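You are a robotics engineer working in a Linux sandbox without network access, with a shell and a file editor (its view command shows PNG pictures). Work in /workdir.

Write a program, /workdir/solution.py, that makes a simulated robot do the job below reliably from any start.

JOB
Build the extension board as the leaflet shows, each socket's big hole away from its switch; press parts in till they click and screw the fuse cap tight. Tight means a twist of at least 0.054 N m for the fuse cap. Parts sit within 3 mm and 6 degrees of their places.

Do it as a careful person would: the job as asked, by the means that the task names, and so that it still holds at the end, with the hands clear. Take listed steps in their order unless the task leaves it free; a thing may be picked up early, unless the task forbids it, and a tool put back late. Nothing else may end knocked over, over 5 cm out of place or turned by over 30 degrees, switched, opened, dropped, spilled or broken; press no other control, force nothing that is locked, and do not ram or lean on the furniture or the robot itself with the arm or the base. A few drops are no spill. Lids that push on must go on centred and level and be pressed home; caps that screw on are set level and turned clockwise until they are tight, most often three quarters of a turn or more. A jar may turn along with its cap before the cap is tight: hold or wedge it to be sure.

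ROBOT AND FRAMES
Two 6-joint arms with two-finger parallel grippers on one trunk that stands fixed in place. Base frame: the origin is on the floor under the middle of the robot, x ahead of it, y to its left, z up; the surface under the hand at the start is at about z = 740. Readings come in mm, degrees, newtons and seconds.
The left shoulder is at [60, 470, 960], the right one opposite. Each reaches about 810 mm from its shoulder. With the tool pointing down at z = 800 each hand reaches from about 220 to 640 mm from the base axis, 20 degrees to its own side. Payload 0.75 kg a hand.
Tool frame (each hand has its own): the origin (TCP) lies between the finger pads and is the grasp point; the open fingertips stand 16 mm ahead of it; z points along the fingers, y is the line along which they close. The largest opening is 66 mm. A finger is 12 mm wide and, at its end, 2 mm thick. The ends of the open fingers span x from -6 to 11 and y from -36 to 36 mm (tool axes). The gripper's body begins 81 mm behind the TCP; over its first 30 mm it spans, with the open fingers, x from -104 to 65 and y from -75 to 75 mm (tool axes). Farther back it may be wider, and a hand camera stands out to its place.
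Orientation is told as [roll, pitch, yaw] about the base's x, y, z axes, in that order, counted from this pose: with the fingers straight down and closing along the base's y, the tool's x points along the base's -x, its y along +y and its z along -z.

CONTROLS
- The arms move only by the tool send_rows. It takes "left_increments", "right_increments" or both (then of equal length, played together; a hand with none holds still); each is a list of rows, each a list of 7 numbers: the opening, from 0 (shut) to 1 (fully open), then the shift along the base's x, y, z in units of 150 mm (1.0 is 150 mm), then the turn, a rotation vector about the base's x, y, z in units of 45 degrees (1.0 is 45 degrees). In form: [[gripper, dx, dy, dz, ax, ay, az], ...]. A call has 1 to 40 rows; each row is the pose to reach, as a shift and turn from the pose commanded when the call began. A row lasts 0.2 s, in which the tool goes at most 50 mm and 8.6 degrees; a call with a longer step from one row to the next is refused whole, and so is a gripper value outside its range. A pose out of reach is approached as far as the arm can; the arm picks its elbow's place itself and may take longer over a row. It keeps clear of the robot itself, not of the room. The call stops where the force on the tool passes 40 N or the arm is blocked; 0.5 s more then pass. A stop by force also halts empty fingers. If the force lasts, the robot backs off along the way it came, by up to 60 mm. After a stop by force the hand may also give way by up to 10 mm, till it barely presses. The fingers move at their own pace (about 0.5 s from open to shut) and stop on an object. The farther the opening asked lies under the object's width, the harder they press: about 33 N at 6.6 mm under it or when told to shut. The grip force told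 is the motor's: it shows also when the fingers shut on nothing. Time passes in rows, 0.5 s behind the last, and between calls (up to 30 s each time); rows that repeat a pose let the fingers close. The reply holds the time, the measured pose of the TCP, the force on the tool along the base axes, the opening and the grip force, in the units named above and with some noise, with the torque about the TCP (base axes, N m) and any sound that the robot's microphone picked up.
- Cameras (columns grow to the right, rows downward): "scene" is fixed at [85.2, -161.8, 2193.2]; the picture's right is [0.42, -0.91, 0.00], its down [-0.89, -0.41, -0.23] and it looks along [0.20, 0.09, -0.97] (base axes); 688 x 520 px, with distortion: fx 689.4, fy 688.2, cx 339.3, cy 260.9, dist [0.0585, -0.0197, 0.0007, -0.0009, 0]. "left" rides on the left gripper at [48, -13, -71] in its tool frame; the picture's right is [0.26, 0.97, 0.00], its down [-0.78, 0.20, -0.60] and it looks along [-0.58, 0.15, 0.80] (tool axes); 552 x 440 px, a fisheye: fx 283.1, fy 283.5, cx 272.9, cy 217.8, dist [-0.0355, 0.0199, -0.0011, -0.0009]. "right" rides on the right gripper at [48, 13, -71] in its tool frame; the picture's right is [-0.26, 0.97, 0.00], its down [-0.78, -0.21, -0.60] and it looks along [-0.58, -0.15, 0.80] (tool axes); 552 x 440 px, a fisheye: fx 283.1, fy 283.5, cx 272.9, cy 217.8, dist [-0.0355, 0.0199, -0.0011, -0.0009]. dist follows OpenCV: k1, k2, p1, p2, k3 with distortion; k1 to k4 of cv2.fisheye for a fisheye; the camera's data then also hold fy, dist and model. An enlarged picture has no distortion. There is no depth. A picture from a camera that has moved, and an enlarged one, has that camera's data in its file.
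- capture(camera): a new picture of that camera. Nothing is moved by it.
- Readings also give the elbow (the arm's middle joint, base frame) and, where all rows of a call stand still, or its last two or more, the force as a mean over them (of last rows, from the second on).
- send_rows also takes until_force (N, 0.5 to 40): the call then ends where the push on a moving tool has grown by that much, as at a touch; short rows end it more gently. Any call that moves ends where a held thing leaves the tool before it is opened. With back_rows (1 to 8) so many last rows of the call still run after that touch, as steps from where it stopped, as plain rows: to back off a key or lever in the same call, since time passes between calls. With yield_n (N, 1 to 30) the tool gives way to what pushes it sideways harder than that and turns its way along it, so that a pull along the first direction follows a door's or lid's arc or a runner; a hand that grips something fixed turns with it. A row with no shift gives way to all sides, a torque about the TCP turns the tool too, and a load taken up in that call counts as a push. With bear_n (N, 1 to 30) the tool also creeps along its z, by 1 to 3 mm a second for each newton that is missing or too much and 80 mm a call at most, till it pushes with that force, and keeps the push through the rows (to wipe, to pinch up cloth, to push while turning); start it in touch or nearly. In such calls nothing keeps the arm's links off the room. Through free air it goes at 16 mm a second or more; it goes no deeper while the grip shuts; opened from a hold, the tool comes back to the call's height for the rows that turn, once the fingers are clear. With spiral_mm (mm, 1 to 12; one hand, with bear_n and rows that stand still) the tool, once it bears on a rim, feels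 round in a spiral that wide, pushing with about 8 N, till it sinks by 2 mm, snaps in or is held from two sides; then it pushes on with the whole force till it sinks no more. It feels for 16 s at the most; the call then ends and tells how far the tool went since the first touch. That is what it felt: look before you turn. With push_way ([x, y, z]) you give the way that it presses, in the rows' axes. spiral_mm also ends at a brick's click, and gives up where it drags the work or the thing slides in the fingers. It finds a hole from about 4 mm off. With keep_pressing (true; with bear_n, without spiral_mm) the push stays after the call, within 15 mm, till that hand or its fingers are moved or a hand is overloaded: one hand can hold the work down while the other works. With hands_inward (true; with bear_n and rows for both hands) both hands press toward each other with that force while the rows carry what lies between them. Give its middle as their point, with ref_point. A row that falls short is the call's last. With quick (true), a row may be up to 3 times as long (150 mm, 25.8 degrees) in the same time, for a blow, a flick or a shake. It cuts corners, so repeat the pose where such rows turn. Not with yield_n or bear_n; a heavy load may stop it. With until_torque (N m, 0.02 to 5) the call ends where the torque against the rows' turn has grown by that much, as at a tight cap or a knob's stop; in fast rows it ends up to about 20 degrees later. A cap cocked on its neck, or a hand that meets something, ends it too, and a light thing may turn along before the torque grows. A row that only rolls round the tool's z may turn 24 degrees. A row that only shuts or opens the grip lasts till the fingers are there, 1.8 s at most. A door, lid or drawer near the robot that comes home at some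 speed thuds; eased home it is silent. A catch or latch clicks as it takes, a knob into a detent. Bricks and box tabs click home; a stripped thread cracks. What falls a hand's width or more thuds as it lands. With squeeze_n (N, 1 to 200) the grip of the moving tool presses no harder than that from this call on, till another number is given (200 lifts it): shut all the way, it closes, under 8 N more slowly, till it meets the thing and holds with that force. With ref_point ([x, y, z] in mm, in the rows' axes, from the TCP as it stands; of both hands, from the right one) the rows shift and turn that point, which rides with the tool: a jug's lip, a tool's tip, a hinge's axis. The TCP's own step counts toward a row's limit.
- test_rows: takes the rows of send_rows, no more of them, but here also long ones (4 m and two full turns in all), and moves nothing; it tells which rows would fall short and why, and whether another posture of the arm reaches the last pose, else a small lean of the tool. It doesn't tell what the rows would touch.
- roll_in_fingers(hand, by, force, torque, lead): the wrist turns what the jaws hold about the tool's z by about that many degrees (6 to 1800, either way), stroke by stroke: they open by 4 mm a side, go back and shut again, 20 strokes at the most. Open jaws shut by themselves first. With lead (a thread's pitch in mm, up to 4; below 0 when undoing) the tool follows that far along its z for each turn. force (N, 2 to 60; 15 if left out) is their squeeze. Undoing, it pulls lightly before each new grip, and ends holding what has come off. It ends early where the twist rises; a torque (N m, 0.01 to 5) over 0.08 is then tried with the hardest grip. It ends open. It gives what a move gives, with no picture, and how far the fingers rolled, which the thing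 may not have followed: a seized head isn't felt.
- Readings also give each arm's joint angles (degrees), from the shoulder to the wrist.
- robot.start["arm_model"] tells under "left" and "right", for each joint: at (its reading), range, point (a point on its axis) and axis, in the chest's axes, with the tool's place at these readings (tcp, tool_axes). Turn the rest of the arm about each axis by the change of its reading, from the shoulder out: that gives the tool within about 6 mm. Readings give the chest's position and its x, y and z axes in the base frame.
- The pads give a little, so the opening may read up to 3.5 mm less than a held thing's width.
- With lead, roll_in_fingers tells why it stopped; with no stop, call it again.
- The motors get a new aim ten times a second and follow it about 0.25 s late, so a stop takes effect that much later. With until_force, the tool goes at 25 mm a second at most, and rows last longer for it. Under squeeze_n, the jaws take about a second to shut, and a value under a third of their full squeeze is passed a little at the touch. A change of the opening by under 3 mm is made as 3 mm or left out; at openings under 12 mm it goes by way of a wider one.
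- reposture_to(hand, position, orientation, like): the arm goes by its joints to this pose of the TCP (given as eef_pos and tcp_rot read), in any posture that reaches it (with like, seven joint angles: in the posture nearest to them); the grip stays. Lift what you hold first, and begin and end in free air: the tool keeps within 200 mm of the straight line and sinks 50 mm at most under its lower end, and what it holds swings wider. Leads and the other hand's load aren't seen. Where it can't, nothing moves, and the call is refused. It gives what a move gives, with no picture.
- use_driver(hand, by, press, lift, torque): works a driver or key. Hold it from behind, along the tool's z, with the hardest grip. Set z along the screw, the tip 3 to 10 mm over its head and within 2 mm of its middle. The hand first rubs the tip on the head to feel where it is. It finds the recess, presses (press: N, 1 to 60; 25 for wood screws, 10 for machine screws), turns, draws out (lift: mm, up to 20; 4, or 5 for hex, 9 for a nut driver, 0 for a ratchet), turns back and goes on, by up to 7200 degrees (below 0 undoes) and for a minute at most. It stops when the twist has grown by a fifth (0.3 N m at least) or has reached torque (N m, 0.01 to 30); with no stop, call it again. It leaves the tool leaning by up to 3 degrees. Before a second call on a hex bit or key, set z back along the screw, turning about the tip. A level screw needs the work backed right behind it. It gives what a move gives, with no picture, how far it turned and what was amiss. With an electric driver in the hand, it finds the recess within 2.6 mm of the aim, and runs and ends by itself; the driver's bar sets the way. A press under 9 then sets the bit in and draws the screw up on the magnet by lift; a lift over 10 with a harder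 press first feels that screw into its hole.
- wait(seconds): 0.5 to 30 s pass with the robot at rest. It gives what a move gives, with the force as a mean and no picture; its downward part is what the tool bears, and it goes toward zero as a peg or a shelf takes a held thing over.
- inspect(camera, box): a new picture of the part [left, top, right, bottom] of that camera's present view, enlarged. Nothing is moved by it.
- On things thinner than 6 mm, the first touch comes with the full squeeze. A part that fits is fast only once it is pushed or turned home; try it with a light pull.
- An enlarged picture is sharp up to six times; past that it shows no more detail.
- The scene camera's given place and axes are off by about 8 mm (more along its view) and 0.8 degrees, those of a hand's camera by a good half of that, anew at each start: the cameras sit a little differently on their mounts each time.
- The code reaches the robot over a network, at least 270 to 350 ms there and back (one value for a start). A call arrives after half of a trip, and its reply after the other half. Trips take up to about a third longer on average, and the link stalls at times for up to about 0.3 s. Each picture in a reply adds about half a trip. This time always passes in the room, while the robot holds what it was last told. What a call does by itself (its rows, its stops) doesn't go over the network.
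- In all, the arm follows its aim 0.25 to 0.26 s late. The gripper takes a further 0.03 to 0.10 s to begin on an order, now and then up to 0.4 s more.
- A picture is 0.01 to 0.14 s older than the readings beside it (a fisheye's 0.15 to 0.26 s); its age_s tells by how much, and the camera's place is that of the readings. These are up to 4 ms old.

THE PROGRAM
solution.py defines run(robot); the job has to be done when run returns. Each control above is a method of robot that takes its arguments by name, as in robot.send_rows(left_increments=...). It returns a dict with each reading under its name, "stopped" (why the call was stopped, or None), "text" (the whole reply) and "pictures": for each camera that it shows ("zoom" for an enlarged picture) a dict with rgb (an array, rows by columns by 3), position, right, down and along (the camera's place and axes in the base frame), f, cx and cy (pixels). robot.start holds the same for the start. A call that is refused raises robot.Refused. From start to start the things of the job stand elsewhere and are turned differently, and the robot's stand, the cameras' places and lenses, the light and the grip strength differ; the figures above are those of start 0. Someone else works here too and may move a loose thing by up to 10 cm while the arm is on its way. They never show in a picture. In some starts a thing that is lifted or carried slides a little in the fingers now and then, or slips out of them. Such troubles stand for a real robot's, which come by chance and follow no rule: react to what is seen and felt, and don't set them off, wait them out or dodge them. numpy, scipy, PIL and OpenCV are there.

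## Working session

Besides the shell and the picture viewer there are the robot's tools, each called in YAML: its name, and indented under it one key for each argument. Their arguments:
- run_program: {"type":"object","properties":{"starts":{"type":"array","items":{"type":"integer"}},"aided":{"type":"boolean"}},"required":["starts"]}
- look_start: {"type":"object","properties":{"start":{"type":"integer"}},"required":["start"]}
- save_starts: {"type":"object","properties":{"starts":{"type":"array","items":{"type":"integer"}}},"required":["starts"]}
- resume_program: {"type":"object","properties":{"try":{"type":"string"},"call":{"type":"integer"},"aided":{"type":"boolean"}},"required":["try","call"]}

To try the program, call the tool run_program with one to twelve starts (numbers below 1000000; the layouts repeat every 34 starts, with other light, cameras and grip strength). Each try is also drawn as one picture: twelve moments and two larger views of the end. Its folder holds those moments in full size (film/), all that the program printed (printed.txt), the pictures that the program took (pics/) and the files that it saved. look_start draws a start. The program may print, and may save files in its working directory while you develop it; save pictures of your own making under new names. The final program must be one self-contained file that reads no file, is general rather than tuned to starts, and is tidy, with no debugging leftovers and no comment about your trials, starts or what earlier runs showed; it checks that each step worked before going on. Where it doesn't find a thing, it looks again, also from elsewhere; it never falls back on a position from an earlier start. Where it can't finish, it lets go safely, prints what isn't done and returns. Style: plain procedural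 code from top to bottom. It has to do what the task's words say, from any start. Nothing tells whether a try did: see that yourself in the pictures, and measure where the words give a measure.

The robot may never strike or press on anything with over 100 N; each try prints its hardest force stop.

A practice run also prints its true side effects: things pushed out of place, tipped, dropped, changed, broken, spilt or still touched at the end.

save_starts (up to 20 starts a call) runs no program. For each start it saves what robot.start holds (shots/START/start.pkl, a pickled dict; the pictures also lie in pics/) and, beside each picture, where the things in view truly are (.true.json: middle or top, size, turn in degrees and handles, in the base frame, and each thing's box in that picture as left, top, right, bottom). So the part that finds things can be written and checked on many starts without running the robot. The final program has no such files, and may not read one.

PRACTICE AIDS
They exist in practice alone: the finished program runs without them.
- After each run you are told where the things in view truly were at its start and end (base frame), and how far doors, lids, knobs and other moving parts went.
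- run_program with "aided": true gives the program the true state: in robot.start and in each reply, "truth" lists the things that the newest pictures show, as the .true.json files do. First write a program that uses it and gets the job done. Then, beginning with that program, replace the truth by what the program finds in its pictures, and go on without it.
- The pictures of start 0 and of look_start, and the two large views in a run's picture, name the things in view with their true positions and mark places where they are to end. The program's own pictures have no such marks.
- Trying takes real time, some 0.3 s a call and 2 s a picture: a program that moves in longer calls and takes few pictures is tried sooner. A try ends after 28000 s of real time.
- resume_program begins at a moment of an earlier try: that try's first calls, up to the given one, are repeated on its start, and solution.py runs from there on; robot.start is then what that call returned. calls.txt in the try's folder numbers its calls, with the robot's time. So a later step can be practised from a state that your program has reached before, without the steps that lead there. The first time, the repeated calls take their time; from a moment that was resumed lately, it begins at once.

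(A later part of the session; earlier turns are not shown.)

run_program:
  starts: [73,74,75,76,77,78,79,80,81,82,83,84]
  aided: false

```text
start 73: the program ran to its end; ended at 2091 s after 919 calls; force stops 0; side effects: none; picture: runs/074_start73/film.png
truly, at the start (base frame, mm): board shell middle [485.0, 180.0, 757.0], turned -90.0 degrees; earth rail middle [415.0, 497.0, 748.0], turned 88.0 degrees; neutral rail middle [365.0, 462.0, 748.0], turned -95.0 degrees; live rail middle [288.0, 445.0, 748.0], turned -99.0 degrees; surge guard middle [557.0, -245.0, 748.0], turned -23.0 degrees; grid frame middle [582.0, 590.0, 746.0], turned -97.0 degrees; socket module middle [489.0, 394.0, 754.0], turned -123.0 degrees; switch module middle [401.0, -230.0, 751.0], turned 4.0 degrees; socket module middle [376.0, 295.0, 754.0], turned 112.0 degrees; switch module middle [351.0, -1.0, 751.0], turned 111.0 degrees; socket module middle [308.0, 109.0, 754.0], turned -75.0 degrees; switch module middle [460.0, 11.0, 751.0], turned 167.0 degrees; socket module middle [561.0, -10.0, 754.0], turned 155.0 degrees; switch module middle [360.0, -113.0, 751.0], turned 80.0 degrees; charging module middle [401.0, -353.0, 751.0], turned 60.0 degrees; pilot lamp middle [289.0, 309.0, 747.0], turned 66.0 degrees
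truly, at the end (base frame, mm): board shell middle [492.0, 175.0, 757.0], turned -88.0 degrees; earth rail middle [520.0, 156.0, 754.0], turned -88.0 degrees; neutral rail middle [493.0, 155.0, 754.0], turned -88.0 degrees; live rail middle [466.0, 155.0, 754.0], turned -88.0 degrees; surge guard middle [489.0, 283.0, 754.0], turned 91.0 degrees; grid frame middle [492.0, 175.0, 775.0], turned -88.0 degrees; socket module middle [517.0, 128.0, 778.0], turned -89.0 degrees; switch module middle [463.0, 126.0, 778.0], turned 91.0 degrees; socket module middle [516.0, 180.0, 778.0], turned -89.0 degrees; switch module middle [460.0, 230.0, 778.0], turned 92.0 degrees; socket module middle [514.0, 232.0, 778.0], turned -88.0 degrees; switch module middle [465.0, 74.0, 778.0], turned 91.0 degrees; socket module middle [519.0, 76.0, 778.0], turned -88.0 degrees; switch module middle [462.0, 178.0, 778.0], turned -88.0 degrees; charging module middle [513.0, 282.0, 778.0], turned -88.0 degrees; pilot lamp middle [460.0, 260.0, 779.0], turned 163.0 degrees
The extension board is built and its fuse cap is tight.

start 74: the program ran to its end; ended at 2286 s after 1014 calls; force stops 1, the hardest at 43 N; side effects: none; picture: runs/074_start74/film.png
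truly, at the start (base frame, mm): board shell middle [484.0, 135.0, 757.0], turned -93.0 degrees; earth rail middle [460.0, 439.0, 748.0], turned -98.0 degrees; neutral rail middle [373.0, 454.0, 748.0], turned -101.0 degrees; live rail middle [286.0, 447.0, 748.0], turned -86.0 degrees; cartridge fuse middle [606.0, 55.0, 760.0], turned -94.0 degrees; surge guard middle [656.0, -135.0, 748.0], turned -67.0 degrees; grid frame middle [613.0, 536.0, 746.0], turned -63.0 degrees; socket module middle [368.0, 242.0, 754.0], turned -170.0 degrees; switch module middle [432.0, -248.0, 751.0], turned 46.0 degrees; socket module middle [372.0, 155.0, 754.0], turned -78.0 degrees; switch module middle [309.0, -219.0, 751.0], turned -161.0 degrees; socket module middle [350.0, 73.0, 754.0], turned 97.0 degrees; switch module middle [390.0, -50.0, 751.0], turned -15.0 degrees; socket module middle [303.0, -35.0, 754.0], turned 68.0 degrees; switch module middle [523.0, -336.0, 751.0], turned -115.0 degrees; charging module middle [397.0, -317.0, 751.0], turned -85.0 degrees
truly, at the end (base frame, mm): board shell middle [491.0, 140.0, 757.0], turned -93.0 degrees; earth rail middle [517.0, 118.0, 754.0], turned 87.0 degrees; neutral rail middle [490.0, 120.0, 754.0], turned 87.0 degrees; live rail middle [463.0, 120.0, 754.0], turned 87.0 degrees; grid frame middle [491.0, 140.0, 775.0], turned -93.0 degrees; socket module middle [513.0, 90.0, 778.0], turned -93.0 degrees; switch module middle [456.0, 41.0, 778.0], turned -92.0 degrees; socket module middle [517.0, 194.0, 778.0], turned -93.0 degrees; switch module middle [459.0, 93.0, 778.0], turned 87.0 degrees; socket module middle [515.0, 142.0, 778.0], turned -92.0 degrees; switch module middle [464.0, 197.0, 778.0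], turned 86.0 degrees; socket module middle [510.0, 39.0, 778.0], turned -93.0 degrees; switch module middle [461.0, 145.0, 778.0], turned 86.0 degrees; charging module middle [520.0, 244.0, 778.0], turned 88.0 degrees; pilot lamp middle [465.0, 227.0, 779.0], turned -5.0 degrees; fuse holder middle [466.0, 254.0, 782.0], turned 111.0 degrees
The extension board is built and its fuse cap is tight.

start 75: the program ran to its end; ended at 2294 s after 991 calls; force stops 0; side effects: none; picture: runs/074_start75/film.png
truly, at the start (base frame, mm): board shell middle [435.0, 30.0, 757.0], turned -90.0 degrees; earth rail middle [365.0, 325.0, 748.0], turned -85.0 degrees; neutral rail middle [320.0, 340.0, 748.0], turned -90.0 degrees; live rail middle [259.0, 336.0, 748.0], turned -106.0 degrees; surge guard middle [349.0, -269.0, 748.0], turned 135.0 degrees; grid frame middle [562.0, 414.0, 746.0], turned -142.0 degrees; socket module middle [264.0, 183.0, 754.0], turned 180.0 degrees; switch module middle [343.0, -183.0, 751.0], turned -41.0 degrees; socket module middle [331.0, 95.0, 754.0], turned -133.0 degrees; switch module middle [606.0, -204.0, 751.0], turned 25.0 degrees; socket module middle [250.0, 108.0, 754.0], turned 179.0 degrees; switch module middle [289.0, -306.0, 751.0], turned 83.0 degrees; socket module middle [310.0, -48.0, 754.0], turned -66.0 degrees; switch module middle [238.0, -22.0, 751.0], turned 90.0 degrees; charging module middle [270.0, -188.0, 751.0], turned 132.0 degrees; pilot lamp middle [471.0, 211.0, 747.0], turned 25.0 degrees
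truly, at the end (base frame, mm): board shell middle [439.0, 32.0, 757.0], turned -92.0 degrees; earth rail middle [466.0, 11.0, 754.0], turned 88.0 degrees; neutral rail middle [439.0, 12.0, 754.0], turned 88.0 degrees; live rail middle [412.0, 13.0, 754.0], turned -92.0 degrees; surge guard middle [443.0, 140.0, 754.0], turned 89.0 degrees; grid frame middle [439.0, 32.0, 775.0], turned -92.0 degrees; socket module middle [460.0, -68.0, 778.0], turned -92.0 degrees; switch module middle [411.0, 89.0, 778.0], turned -92.0 degrees; socket module middle [463.0, 36.0, 778.0], turned -92.0 degrees; switch module middle [408.0, -14.0, 778.0], turned -91.0 degrees; socket module middle [465.0, 87.0, 778.0], turned -93.0 degrees; switch module middle [410.0, 37.0, 778.0], turned 87.0 degrees; socket module middle [462.0, -16.0, 778.0], turned -92.0 degrees; switch module middle [406.0, -66.0, 778.0], turned 87.0 degrees; charging module middle [467.0, 137.0, 778.0], turned -93.0 degrees; pilot lamp middle [412.0, 119.0, 779.0], turned -5.0 degrees
Setback: the charger isn't where it was.
Setback: the socket has slid in the fingers.
The extension board is built and its fuse cap is tight.

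start 76: the program ran to its end; ended at 2706 s after 1169 calls; force stops 3, the hardest at 44 N; side effects: none; picture: runs/074_start76/film.png
truly, at the start (base frame, mm): board shell middle [449.0, 159.0, 757.0], turned 87.0 degrees; earth rail middle [355.0, 379.0, 748.0], turned 86.0 degrees; neutral rail middle [309.0, 444.0, 748.0], turned -89.0 degrees; live rail middle [248.0, 433.0, 748.0], turned -89.0 degrees; cartridge fuse middle [569.0, 101.0, 760.0], turned -107.0 degrees; surge guard middle [387.0, -277.0, 748.0], turned -150.0 degrees; grid frame middle [651.0, 450.0, 746.0], turned -17.0 degrees; socket module middle [262.0, 228.0, 754.0], turned -89.0 degrees; switch module middle [491.0, -36.0, 751.0], turned -130.0 degrees; socket module middle [333.0, 137.0, 754.0], turned -76.0 degrees; switch module middle [274.0, -316.0, 751.0], turned -89.0 degrees; socket module middle [609.0, -23.0, 754.0], turned -5.0 degrees; switch module middle [546.0, -102.0, 751.0], turned -86.0 degrees; socket module middle [324.0, -7.0, 754.0], turned 46.0 degrees; switch module middle [310.0, -181.0, 751.0], turned 55.0 degrees; charging module middle [278.0, -110.0, 751.0], turned 170.0 degrees
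truly, at the end (base frame, mm): board shell middle [362.0, 60.0, 757.0], turned 9.0 degrees; earth rail middle [378.0, 90.0, 754.0], turned 9.0 degrees; neutral rail middle [382.0, 63.0, 754.0], turned -171.0 degrees; live rail middle [387.0, 36.0, 754.0], turned 9.0 degrees; cartridge fuse middle [569.0, 101.0, 760.0], turned -107.0 degrees; surge guard middle [255.0, 43.0, 754.0], turned 8.0 degrees; grid frame middle [362.0, 60.0, 775.0], turned 9.0 degrees; socket module middle [406.0, 91.0, 778.0], turned 9.0 degrees; switch module middle [466.0, 46.0, 778.0], turned 8.0 degrees; socket module middle [354.0, 83.0, 778.0], turned 9.0 degrees; switch module middle [311.0, 22.0, 778.0], turned 9.0 degrees; socket module middle [457.0, 99.0, 778.0], turned 9.0 degrees; switch module middle [414.0, 38.0, 778.0], turned 8.0 degrees; socket module middle [303.0, 75.0, 778.0], turned 9.0 degrees; switch module middle [363.0, 30.0, 778.0], turned 8.0 degrees; charging module middle [254.0, 67.0, 778.0], turned -171.0 degrees
Setback: the board isn't where it was.
Setback: the left arm was stopped: stopped in row 18 (left hand): the force on the tool passed its limit at 40 N (the readings are from after the stop); the commanded pose is now the measured one.
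Setback: no cover is to be found.
Setback: no cover is to be found.
Setback: no cover is to be found.
Setback: no cover is to be found.
Setback: no cover is to be found.
Setback: no cover is to be found.
Not done: cover, fuse, cap.

start 77: the program ran to its end; ended at 2193 s after 1011 calls; force stops 0; side effects: none; picture: runs/074_start77/film.png
truly, at the start (base frame, mm): board shell middle [414.0, 37.0, 757.0], turned 78.0 degrees; earth rail middle [418.0, 375.0, 748.0], turned 86.0 degrees; neutral rail middle [315.0, 365.0, 748.0], turned -85.0 degrees; live rail middle [247.0, 372.0, 748.0], turned -82.0 degrees; cartridge fuse middle [553.0, -62.0, 760.0], turned -117.0 degrees; surge guard middle [293.0, -239.0, 748.0], turned 19.0 degrees; grid frame middle [585.0, 389.0, 746.0], turned 85.0 degrees; socket module middle [287.0, 196.0, 754.0], turned 6.0 degrees; switch module middle [280.0, -375.0, 751.0], turned 78.0 degrees; socket module middle [281.0, 106.0, 754.0], turned 30.0 degrees; switch module middle [384.0, -471.0, 751.0], turned 7.0 degrees; socket module middle [245.0, 12.0, 754.0], turned -82.0 degrees; switch module middle [340.0, -392.0, 751.0], turned -142.0 degrees; socket module middle [265.0, -106.0, 754.0], turned -86.0 degrees; switch module middle [357.0, -312.0, 751.0], turned -96.0 degrees; charging module middle [336.0, -147.0, 751.0], turned 44.0 degrees
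truly, at the end (base frame, mm): board shell middle [409.0, 35.0, 757.0], turned 75.0 degrees; earth rail middle [388.0, 62.0, 754.0], turned 74.0 degrees; neutral rail middle [413.0, 54.0, 754.0], turned 74.0 degrees; live rail middle [440.0, 47.0, 754.0], turned 75.0 degrees; cartridge fuse middle [407.0, -82.0, 796.0], turned 105.0 degrees; surge guard middle [380.0, -69.0, 754.0], turned 74.0 degrees; grid frame middle [409.0, 35.0, 775.0], turned 74.0 degrees; socket module middle [384.0, 38.0, 778.0], turned 74.0 degrees; switch module middle [450.0, 74.0, 778.0], turned -104.0 degrees; socket module middle [398.0, 88.0, 778.0], turned 75.0 degrees; switch module middle [464.0, 124.0, 778.0], turned 74.0 degrees; socket module middle [412.0, 138.0, 778.0], turned 75.0 degrees; switch module middle [436.0, 24.0, 778.0], turned 74.0 degrees; socket module middle [370.0, -12.0, 778.0], turned 74.0 degrees; switch module middle [423.0, -27.0, 778.0], turned -105.0 degrees; charging module middle [357.0, -60.0, 778.0], turned 74.0 degrees
The extension board is built and its fuse cap is tight.

start 78: the program ran to its end; ended at 2067 s after 947 calls; force stops 0; side effects: none; picture: runs/074_start78/film.png
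truly, at the start (base frame, mm): board shell middle [494.0, 226.0, 757.0], turned -88.0 degrees; earth rail middle [419.0, 538.0, 748.0], turned -87.0 degrees; neutral rail middle [336.0, 546.0, 748.0], turned -120.0 degrees; live rail middle [481.0, 666.0, 748.0], turned -91.0 degrees; surge guard middle [290.0, -52.0, 748.0], turned 153.0 degrees; grid frame middle [577.0, 546.0, 746.0], turned -84.0 degrees; socket module middle [343.0, 352.0, 754.0], turned 100.0 degrees; switch module middle [332.0, -235.0, 751.0], turned 93.0 degrees; socket module middle [316.0, 261.0, 754.0], turned -94.0 degrees; switch module middle [436.0, -292.0, 751.0], turned 10.0 degrees; socket module middle [364.0, 176.0, 754.0], turned -51.0 degrees; switch module middle [398.0, 272.0, 751.0], turned -89.0 degrees; socket module middle [329.0, 76.0, 754.0], turned -147.0 degrees; switch module middle [379.0, -178.0, 751.0], turned -83.0 degrees; charging module middle [346.0, 14.0, 751.0], turned -88.0 degrees; pilot lamp middle [616.0, 348.0, 747.0], turned 162.0 degrees
truly, at the end (base frame, mm): board shell middle [500.0, 225.0, 757.0], turned -89.0 degrees; earth rail middle [527.0, 205.0, 754.0], turned 91.0 degrees; neutral rail middle [500.0, 205.0, 754.0], turned 91.0 degrees; live rail middle [473.0, 204.0, 754.0], turned -89.0 degrees; surge guard middle [497.0, 333.0, 754.0], turned -88.0 degrees; grid frame middle [500.0, 225.0, 775.0], turned -89.0 degrees; socket module middle [524.0, 178.0, 778.0], turned -89.0 degrees; switch module middle [469.0, 228.0, 778.0], turned -89.0 degrees; socket module middle [526.0, 126.0, 778.0], turned -89.0 degrees; switch module middle [471.0, 176.0, 778.0], turned -88.0 degrees; socket module middle [523.0, 230.0, 778.0],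 turned -89.0 degrees; switch module middle [472.0, 124.0, 778.0], turned 90.0 degrees; socket module middle [522.0, 282.0, 778.0], turned -89.0 degrees; switch module middle [468.0, 280.0, 778.0], turned 91.0 degrees; charging module middle [521.0, 332.0, 778.0], turned 91.0 degrees; pilot lamp middle [468.0, 310.0, 779.0], turned -29.0 degrees
Setback: the fingers don't get down round the cover.
The extension board is built and its fuse cap is tight.

start 79: the program ran to its end; ended at 2748 s after 1370 calls; force stops 0; side effects: none; picture: runs/074_start79/film.png
truly, at the start (base frame, mm): board shell middle [444.0, 120.0, 757.0], turned -89.0 degrees; earth rail middle [537.0, 340.0, 748.0], turned -162.0 degrees; neutral rail middle [316.0, 474.0, 748.0], turned -91.0 degrees; live rail middle [237.0, 361.0, 748.0], turned -97.0 degrees; cartridge fuse middle [547.0, 78.0, 760.0], turned -90.0 degrees; surge guard middle [314.0, -264.0, 748.0], turned 151.0 degrees; grid frame middle [493.0, 514.0, 746.0], turned -25.0 degrees; socket module middle [326.0, 266.0, 754.0], turned 167.0 degrees; switch module middle [247.0, -280.0, 751.0], turned 158.0 degrees; socket module middle [270.0, 157.0, 754.0], turned 114.0 degrees; switch module middle [385.0, -369.0, 751.0], turned -87.0 degrees; socket module middle [255.0, 45.0, 754.0], turned -116.0 degrees; switch module middle [379.0, -429.0, 751.0], turned 7.0 degrees; socket module middle [336.0, 41.0, 754.0], turned -46.0 degrees; switch module middle [250.0, -213.0, 751.0], turned 41.0 degrees; charging module middle [329.0, -177.0, 751.0], turned 61.0 degrees
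truly, at the end (base frame, mm): board shell middle [428.0, 114.0, 757.0], turned -94.0 degrees; earth rail middle [454.0, 93.0, 754.0], turned 86.0 degrees; neutral rail middle [427.0, 94.0, 754.0], turned -94.0 degrees; live rail middle [400.0, 96.0, 754.0], turned -94.0 degrees; cartridge fuse middle [405.0, 229.0, 796.0], turned -166.0 degrees; surge guard middle [435.0, 222.0, 754.0], turned 87.0 degrees; grid frame middle [428.0, 114.0, 775.0], turned -93.0 degrees; socket module middle [449.0, 64.0, 778.0], turned -94.0 degrees; switch module middle [399.0, 120.0, 778.0], turned -94.0 degrees; socket module middle [452.0, 116.0, 778.0], turned -93.0 degrees; switch module middle [402.0, 172.0, 778.0], turned 86.0 degrees; socket module middle [456.0, 168.0, 778.0], turned -94.0 degrees; switch module middle [395.0, 68.0, 778.0], turned -93.0 degrees; socket module middle [446.0, 13.0, 778.0], turned -94.0 degrees; switch module middle [392.0, 16.0, 778.0], turned -92.0 degrees; charging module middle [459.0, 218.0, 778.0], turned 86.0 degrees
Setback: the cover doesn't go in.
Setback: the cover doesn't go in.
The extension board is built and its fuse cap is tight.

start 80: the program ran to its end; ended at 2721 s after 1156 calls; force stops 2, the hardest at 40 N; side effects: none; picture: runs/074_start80/film.png
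truly, at the start (base frame, mm): board shell middle [396.0, 15.0, 757.0], turned -88.0 degrees; earth rail middle [360.0, 379.0, 748.0], turned -105.0 degrees; neutral rail middle [256.0, 400.0, 748.0], turned 88.0 degrees; live rail middle [306.0, 380.0, 748.0], turned -90.0 degrees; cartridge fuse middle [492.0, 15.0, 760.0], turned -96.0 degrees; surge guard middle [244.0, -447.0, 748.0], turned 87.0 degrees; grid frame middle [507.0, 354.0, 746.0], turned 108.0 degrees; socket module middle [305.0, 218.0, 754.0], turned 159.0 degrees; switch module middle [294.0, -162.0, 751.0], turned 21.0 degrees; socket module middle [221.0, 225.0, 754.0], turned 172.0 degrees; switch module middle [229.0, -228.0, 751.0], turned -138.0 degrees; socket module middle [270.0, -95.0, 754.0], turned -11.0 degrees; switch module middle [224.0, -304.0, 751.0], turned -102.0 degrees; socket module middle [267.0, 108.0, 754.0], turned -155.0 degrees; switch module middle [338.0, -402.0, 751.0], turned 40.0 degrees; charging module middle [254.0, -28.0, 751.0], turned 96.0 degrees
truly, at the end (base frame, mm): board shell middle [422.0, -86.0, 757.0], turned -39.0 degrees; earth rail middle [455.0, -77.0, 754.0], turned 141.0 degrees; neutral rail middle [438.0, -99.0, 754.0], turned -39.0 degrees; live rail middle [420.0, -120.0, 754.0], turned 141.0 degrees; cartridge fuse middle [492.0, 15.0, 760.0], turned -96.0 degrees; grid frame middle [422.0, -86.0, 775.0], turned -39.0 degrees; socket module middle [393.0, -32.0, 778.0], turned -39.0 degrees; switch module middle [400.0, -107.0, 778.0], turned -38.0 degrees; socket module middle [474.0, -97.0, 778.0], turned -39.0 degrees; switch module middle [360.0, -74.0, 778.0], turned -38.0 degrees; socket module middle [434.0, -65.0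, 778.0], turned -38.0 degrees; switch module middle [481.0, -172.0, 778.0], turned 141.0 degrees; socket module middle [515.0, -130.0, 778.0], turned -39.0 degrees; switch module middle [441.0, -140.0, 778.0], turned 140.0 degrees; charging module middle [354.0, -1.0, 778.0], turned 141.0 degrees; pilot lamp middle [336.0, -56.0, 779.0], turned 49.0 degrees
Setback: the left camera's views of the shell don't agree.
Setback: the frame has slid in the fingers.
Setback: the right arm was stopped: stopped in row 4 (right hand): the force on the tool passed its limit at 40 N (the readings are from after the stop); the commanded pose is now the measured one.
Setback: the right arm was stopped: stopped in row 12 (right hand): the force on the tool passed its limit at 40 N (the readings are from after the stop); the commanded pose is now the measured one.
Setback: no cover is to be found.
Setback: no cover is to be found.
Setback: no cover is to be found.
Setback: no cover is to be found.
Setback: no cover is to be found.
Setback: no cover is to be found.
Not done: cover, fuse, cap.

start 81: the program ran to its end; ended at 2462 s after 1148 calls; force stops 0; side effects: none; picture: runs/074_start81/film.png
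truly, at the start (base frame, mm): board shell middle [445.0, 57.0, 757.0], turned -91.0 degrees; earth rail middle [369.0, 437.0, 748.0], turned 93.0 degrees; neutral rail middle [312.0, 446.0, 748.0], turned 80.0 degrees; live rail middle [243.0, 396.0, 748.0], turned -90.0 degrees; surge guard middle [276.0, -333.0, 748.0], turned 137.0 degrees; grid frame middle [527.0, 412.0, 746.0], turned -94.0 degrees; socket module middle [313.0, 229.0, 754.0], turned -14.0 degrees; switch module middle [412.0, -248.0, 751.0], turned 15.0 degrees; socket module middle [342.0, 125.0, 754.0], turned -76.0 degrees; switch module middle [277.0, -429.0, 751.0], turned -77.0 degrees; socket module middle [271.0, 116.0, 754.0], turned 160.0 degrees; switch module middle [343.0, -248.0, 751.0], turned 179.0 degrees; socket module middle [370.0, -127.0, 754.0], turned 7.0 degrees; switch module middle [411.0, -352.0, 751.0], turned -134.0 degrees; charging module middle [321.0, 25.0, 751.0], turned 20.0 degrees; pilot lamp middle [420.0, 231.0, 747.0], turned -63.0 degrees
truly, at the end (base frame, mm): board shell middle [452.0, 67.0, 757.0], turned -91.0 degrees; earth rail middle [478.0, 47.0, 754.0], turned -91.0 degrees; neutral rail middle [451.0, 48.0, 754.0], turned 88.0 degrees; live rail middle [424.0, 48.0, 754.0], turned 89.0 degrees; surge guard middle [454.0, 175.0, 754.0], turned 89.0 degrees; grid frame middle [452.0, 67.0, 775.0], turned -91.0 degrees; socket module middle [473.0, -33.0, 778.0], turned -91.0 degrees; switch module middle [421.0, 20.0, 778.0], turned -91.0 degrees; socket module middle [477.0, 123.0, 778.0], turned -91.0 degrees; switch module middle [419.0, -32.0, 778.0], turned -90.0 degrees; socket module middle [476.0, 71.0, 778.0], turned -91.0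 degrees; switch module middle [422.0, 72.0, 778.0], turned -90.0 degrees; socket module middle [475.0, 19.0, 778.0], turned -92.0 degrees; switch module middle [423.0, 124.0, 778.0], turned 87.0 degrees; charging module middle [478.0, 173.0, 778.0], turned 88.0 degrees; pilot lamp middle [424.0, 154.0, 779.0], turned -161.0 degrees
Setback: the holder has slid in the fingers.
Setback: the cover doesn't go in.
The extension board is built and its fuse cap is tight.

start 82: the program ran to its end; ended at 2238 s after 970 calls; force stops 0; side effects: none; picture: runs/074_start82/film.png
truly, at the start (base frame, mm): board shell middle [446.0, 128.0, 757.0], turned -89.0 degrees; earth rail middle [359.0, 372.0, 748.0], turned 93.0 degrees; neutral rail middle [314.0, 468.0, 748.0], turned -85.0 degrees; live rail middle [242.0, 437.0, 748.0], turned -98.0 degrees; surge guard middle [246.0, -164.0, 748.0], turned -166.0 degrees; grid frame middle [516.0, 466.0, 746.0], turned -82.0 degrees; socket module middle [299.0, 190.0, 754.0], turned -82.0 degrees; switch module middle [589.0, -25.0, 751.0], turned -96.0 degrees; socket module middle [613.0, 175.0, 754.0], turned 93.0 degrees; switch module middle [304.0, -170.0, 751.0], turned -177.0 degrees; socket module middle [344.0, -258.0, 754.0], turned -167.0 degrees; switch module middle [254.0, -242.0, 751.0], turned 5.0 degrees; socket module middle [253.0, -33.0, 754.0], turned -150.0 degrees; switch module middle [346.0, -96.0, 751.0], turned -15.0 degrees; charging module middle [286.0, 76.0, 751.0], turned -173.0 degrees; pilot lamp middle [414.0, 387.0, 747.0], turned -94.0 degrees
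truly, at the end (base frame, mm): board shell middle [448.0, 131.0, 757.0], turned -82.0 degrees; earth rail middle [477.0, 115.0, 754.0], turned 98.0 degrees; neutral rail middle [451.0, 111.0, 754.0], turned 98.0 degrees; live rail middle [424.0, 108.0, 754.0], turned 98.0 degrees; grid frame middle [448.0, 131.0, 775.0], turned -82.0 degrees; socket module middle [471.0, 138.0, 778.0], turned -82.0 degrees; switch module middle [432.0, 28.0, 778.0], turned -81.0 degrees; socket module middle [485.0, 35.0, 778.0], turned -83.0 degrees; switch module middle [417.0, 131.0, 778.0], turned -82.0 degrees; socket module middle [478.0, 87.0, 778.0], turned -82.0 degrees; switch module middle [425.0, 79.0, 778.0], turned -81.0 degrees; socket module middle [464.0, 190.0, 778.0], turned -82.0 degrees; switch module middle [410.0, 182.0, 778.0], turned 97.0 degrees; charging module middle [457.0, 239.0, 778.0], turned 97.0 degrees; pilot lamp middle [406.0, 212.0, 779.0], turned 8.0 degrees; fuse holder middle [402.0, 239.0, 782.0], turned 33.0 degrees
The extension board is built and its fuse cap is tight.

start 83: the program ran to its end; ended at 1976 s after 874 calls; force stops 0; side effects: none; picture: runs/074_start83/film.png
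truly, at the start (base frame, mm): board shell middle [441.0, 254.0, 757.0], turned -88.0 degrees; earth rail middle [394.0, 592.0, 748.0], turned -98.0 degrees; neutral rail middle [324.0, 542.0, 748.0], turned 85.0 degrees; live rail middle [271.0, 626.0, 748.0], turned 82.0 degrees; surge guard middle [398.0, -65.0, 748.0], turned 176.0 degrees; grid frame middle [563.0, 621.0, 746.0], turned 53.0 degrees; socket module middle [336.0, 332.0, 754.0], turned 80.0 degrees; switch module middle [445.0, -157.0, 751.0], turned 55.0 degrees; socket module middle [258.0, 369.0, 754.0], turned -125.0 degrees; switch module middle [337.0, 146.0, 751.0], turned 122.0 degrees; socket module middle [450.0, 44.0, 754.0], turned 75.0 degrees; switch module middle [334.0, -258.0, 751.0], turned 154.0 degrees; socket module middle [374.0, 68.0, 754.0], turned -103.0 degrees; switch module middle [356.0, -181.0, 751.0], turned -48.0 degrees; charging module middle [467.0, -255.0, 751.0], turned -93.0 degrees; pilot lamp middle [335.0, 209.0, 747.0], turned -10.0 degrees
truly, at the end (base frame, mm): board shell middle [442.0, 256.0, 757.0], turned -88.0 degrees; earth rail middle [470.0, 238.0, 754.0], turned 92.0 degrees; neutral rail middle [443.0, 236.0, 754.0], turned -88.0 degrees; live rail middle [416.0, 236.0, 754.0], turned -88.0 degrees; surge guard middle [437.0, 364.0, 754.0], turned -86.0 degrees; grid frame middle [442.0, 256.0, 775.0], turned -87.0 degrees; socket module middle [468.0, 210.0, 778.0], turned -88.0 degrees; switch module middle [414.0, 207.0, 778.0], turned -87.0 degrees; socket module middle [470.0, 158.0, 778.0], turned -88.0 degrees; switch module middle [416.0, 155.0, 778.0], turned -87.0 degrees; socket module middle [465.0, 262.0, 778.0], turned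 -87.0 degrees; switch module middle [411.0, 259.0, 778.0], turned -87.0 degrees; socket module middle [463.0, 314.0, 778.0], turned -87.0 degrees; switch module middle [409.0, 311.0, 778.0], turned 93.0 degrees; charging module middle [461.0, 363.0, 778.0], turned 93.0 degrees; pilot lamp middle [408.0, 341.0, 779.0], turned -177.0 degrees
Setback: the switch has slid in the fingers.
The extension board is built and its fuse cap is tight.

start 84: the program ran to its end; ended at 2061 s after 938 calls; force stops 0; side effects: none; picture: runs/074_start84/film.png
truly, at the start (base frame, mm): board shell middle [487.0, 171.0, 757.0], turned -90.0 degrees; earth rail middle [441.0, 526.0, 748.0], turned -85.0 degrees; neutral rail middle [396.0, 531.0, 748.0], turned -86.0 degrees; live rail middle [319.0, 436.0, 748.0], turned -68.0 degrees; cartridge fuse middle [592.0, 112.0, 760.0], turned -85.0 degrees; surge guard middle [400.0, -107.0, 748.0], turned -119.0 degrees; grid frame middle [581.0, 536.0, 746.0], turned 65.0 degrees; socket module middle [314.0, 256.0, 754.0], turned -93.0 degrees; switch module middle [302.0, 30.0, 751.0], turned -131.0 degrees; socket module middle [385.0, 265.0, 754.0], turned -164.0 degrees; switch module middle [655.0, 98.0, 751.0], turned -146.0 degrees; socket module middle [329.0, 136.0, 754.0], turned 26.0 degrees; switch module middle [449.0, -335.0, 751.0], turned 151.0 degrees; socket module middle [385.0, 64.0, 754.0], turned -98.0 degrees; switch module middle [345.0, -242.0, 751.0], turned -78.0 degrees; charging module middle [437.0, -31.0, 751.0], turned 174.0 degrees
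truly, at the end (base frame, mm): board shell middle [491.0, 165.0, 757.0], turned -89.0 degrees; earth rail middle [519.0, 146.0, 754.0], turned 91.0 degrees; neutral rail middle [492.0, 145.0, 754.0], turned 91.0 degrees; live rail middle [465.0, 145.0, 754.0], turned 91.0 degrees; surge guard middle [489.0, 273.0, 754.0], turned 91.0 degrees; grid frame middle [491.0, 165.0, 775.0], turned -89.0 degrees; socket module middle [516.0, 118.0, 778.0], turned -89.0 degrees; switch module middle [460.0, 220.0, 778.0], turned 90.0 degrees; socket module middle [514.0, 222.0, 778.0], turned -89.0 degrees; switch module middle [462.0, 116.0, 778.0], turned 90.0 degrees; socket module middle [515.0, 170.0, 778.0], turned -89.0 degrees; switch module middle [461.0, 168.0, 778.0], turned 90.0 degrees; socket module middle [518.0, 66.0, 778.0], turned -89.0 degrees; switch module middle [464.0, 64.0, 778.0], turned -87.0 degrees; charging module middle [512.0, 272.0, 778.0], turned 91.0 degrees; pilot lamp middle [459.0, 250.0, 779.0], turned 4.0 degrees
The extension board is built and its fuse cap is tight.
```

View /workdir/runs/074_start76/film.png

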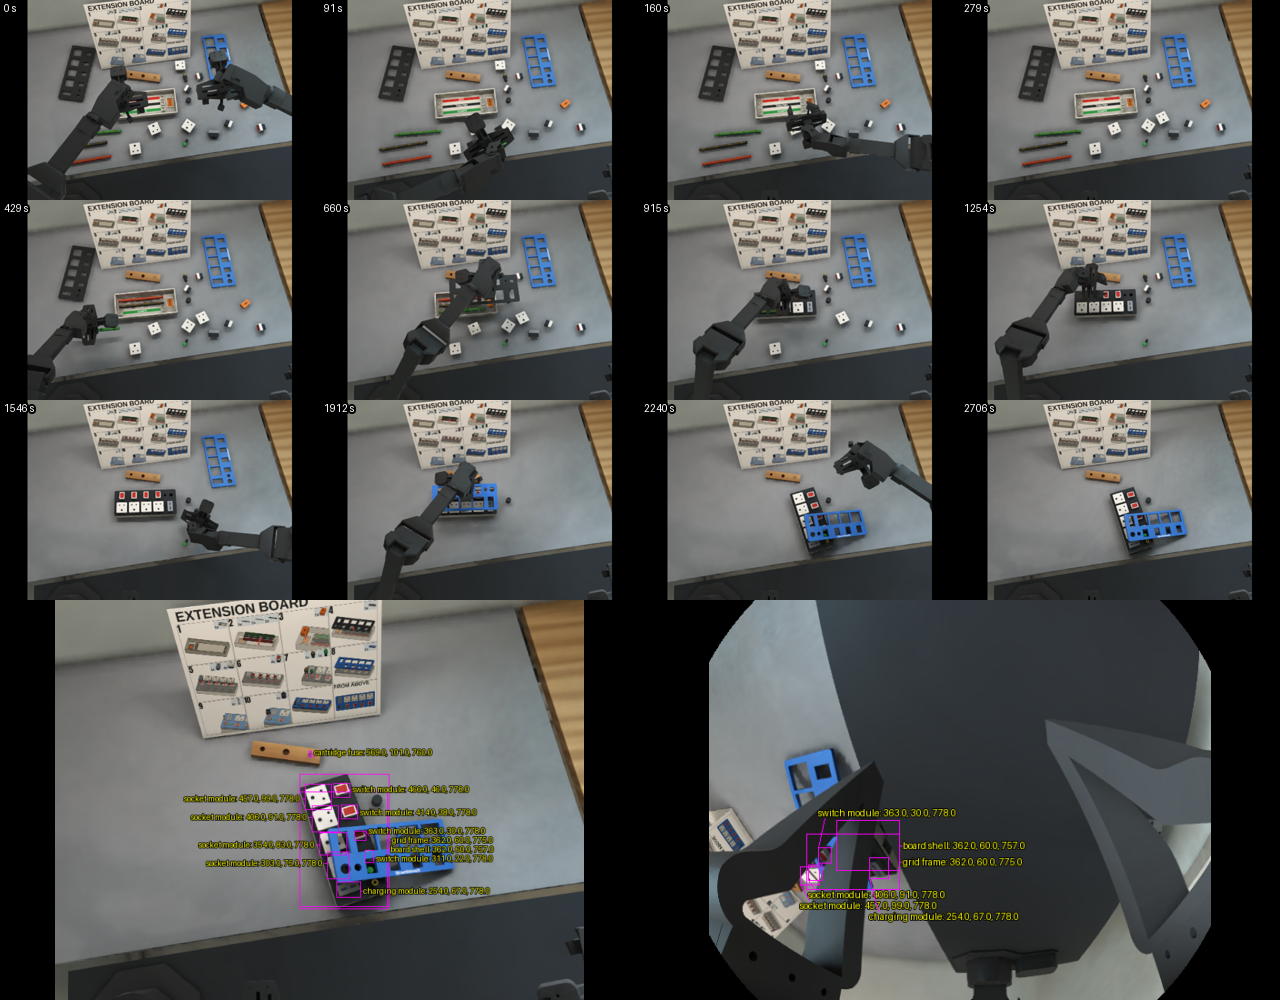

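View /workdir/runs/074_start80/film.png

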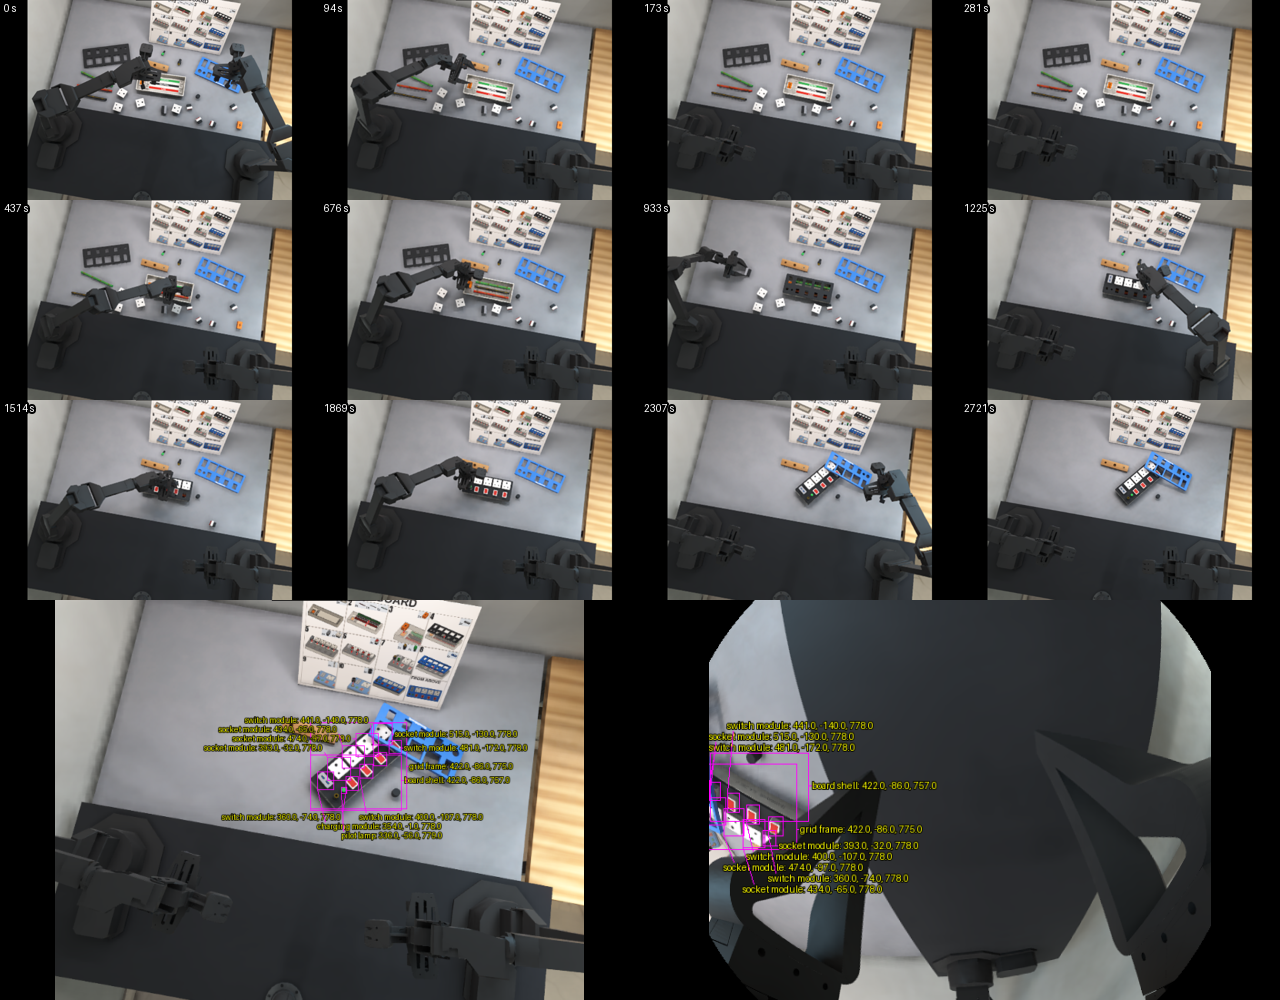

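```bash
cd /workdir; ls runs/074_start76; ls runs/074_start76/pics | wc -l; grep -n -i "stop" runs/074_start76/calls.txt | head -20; tail -5 runs/074_start76/calls.txt | cut -c1-300
```

```text
calls.txt
film
film.png
pics
printed.txt
solution.py
798
1165 2695.6 s send_rows
1166 2695.9 s inspect
1167 2700.1 s send_rows
1168 2700.4 s inspect
1169 2706.3 s send_rows
```

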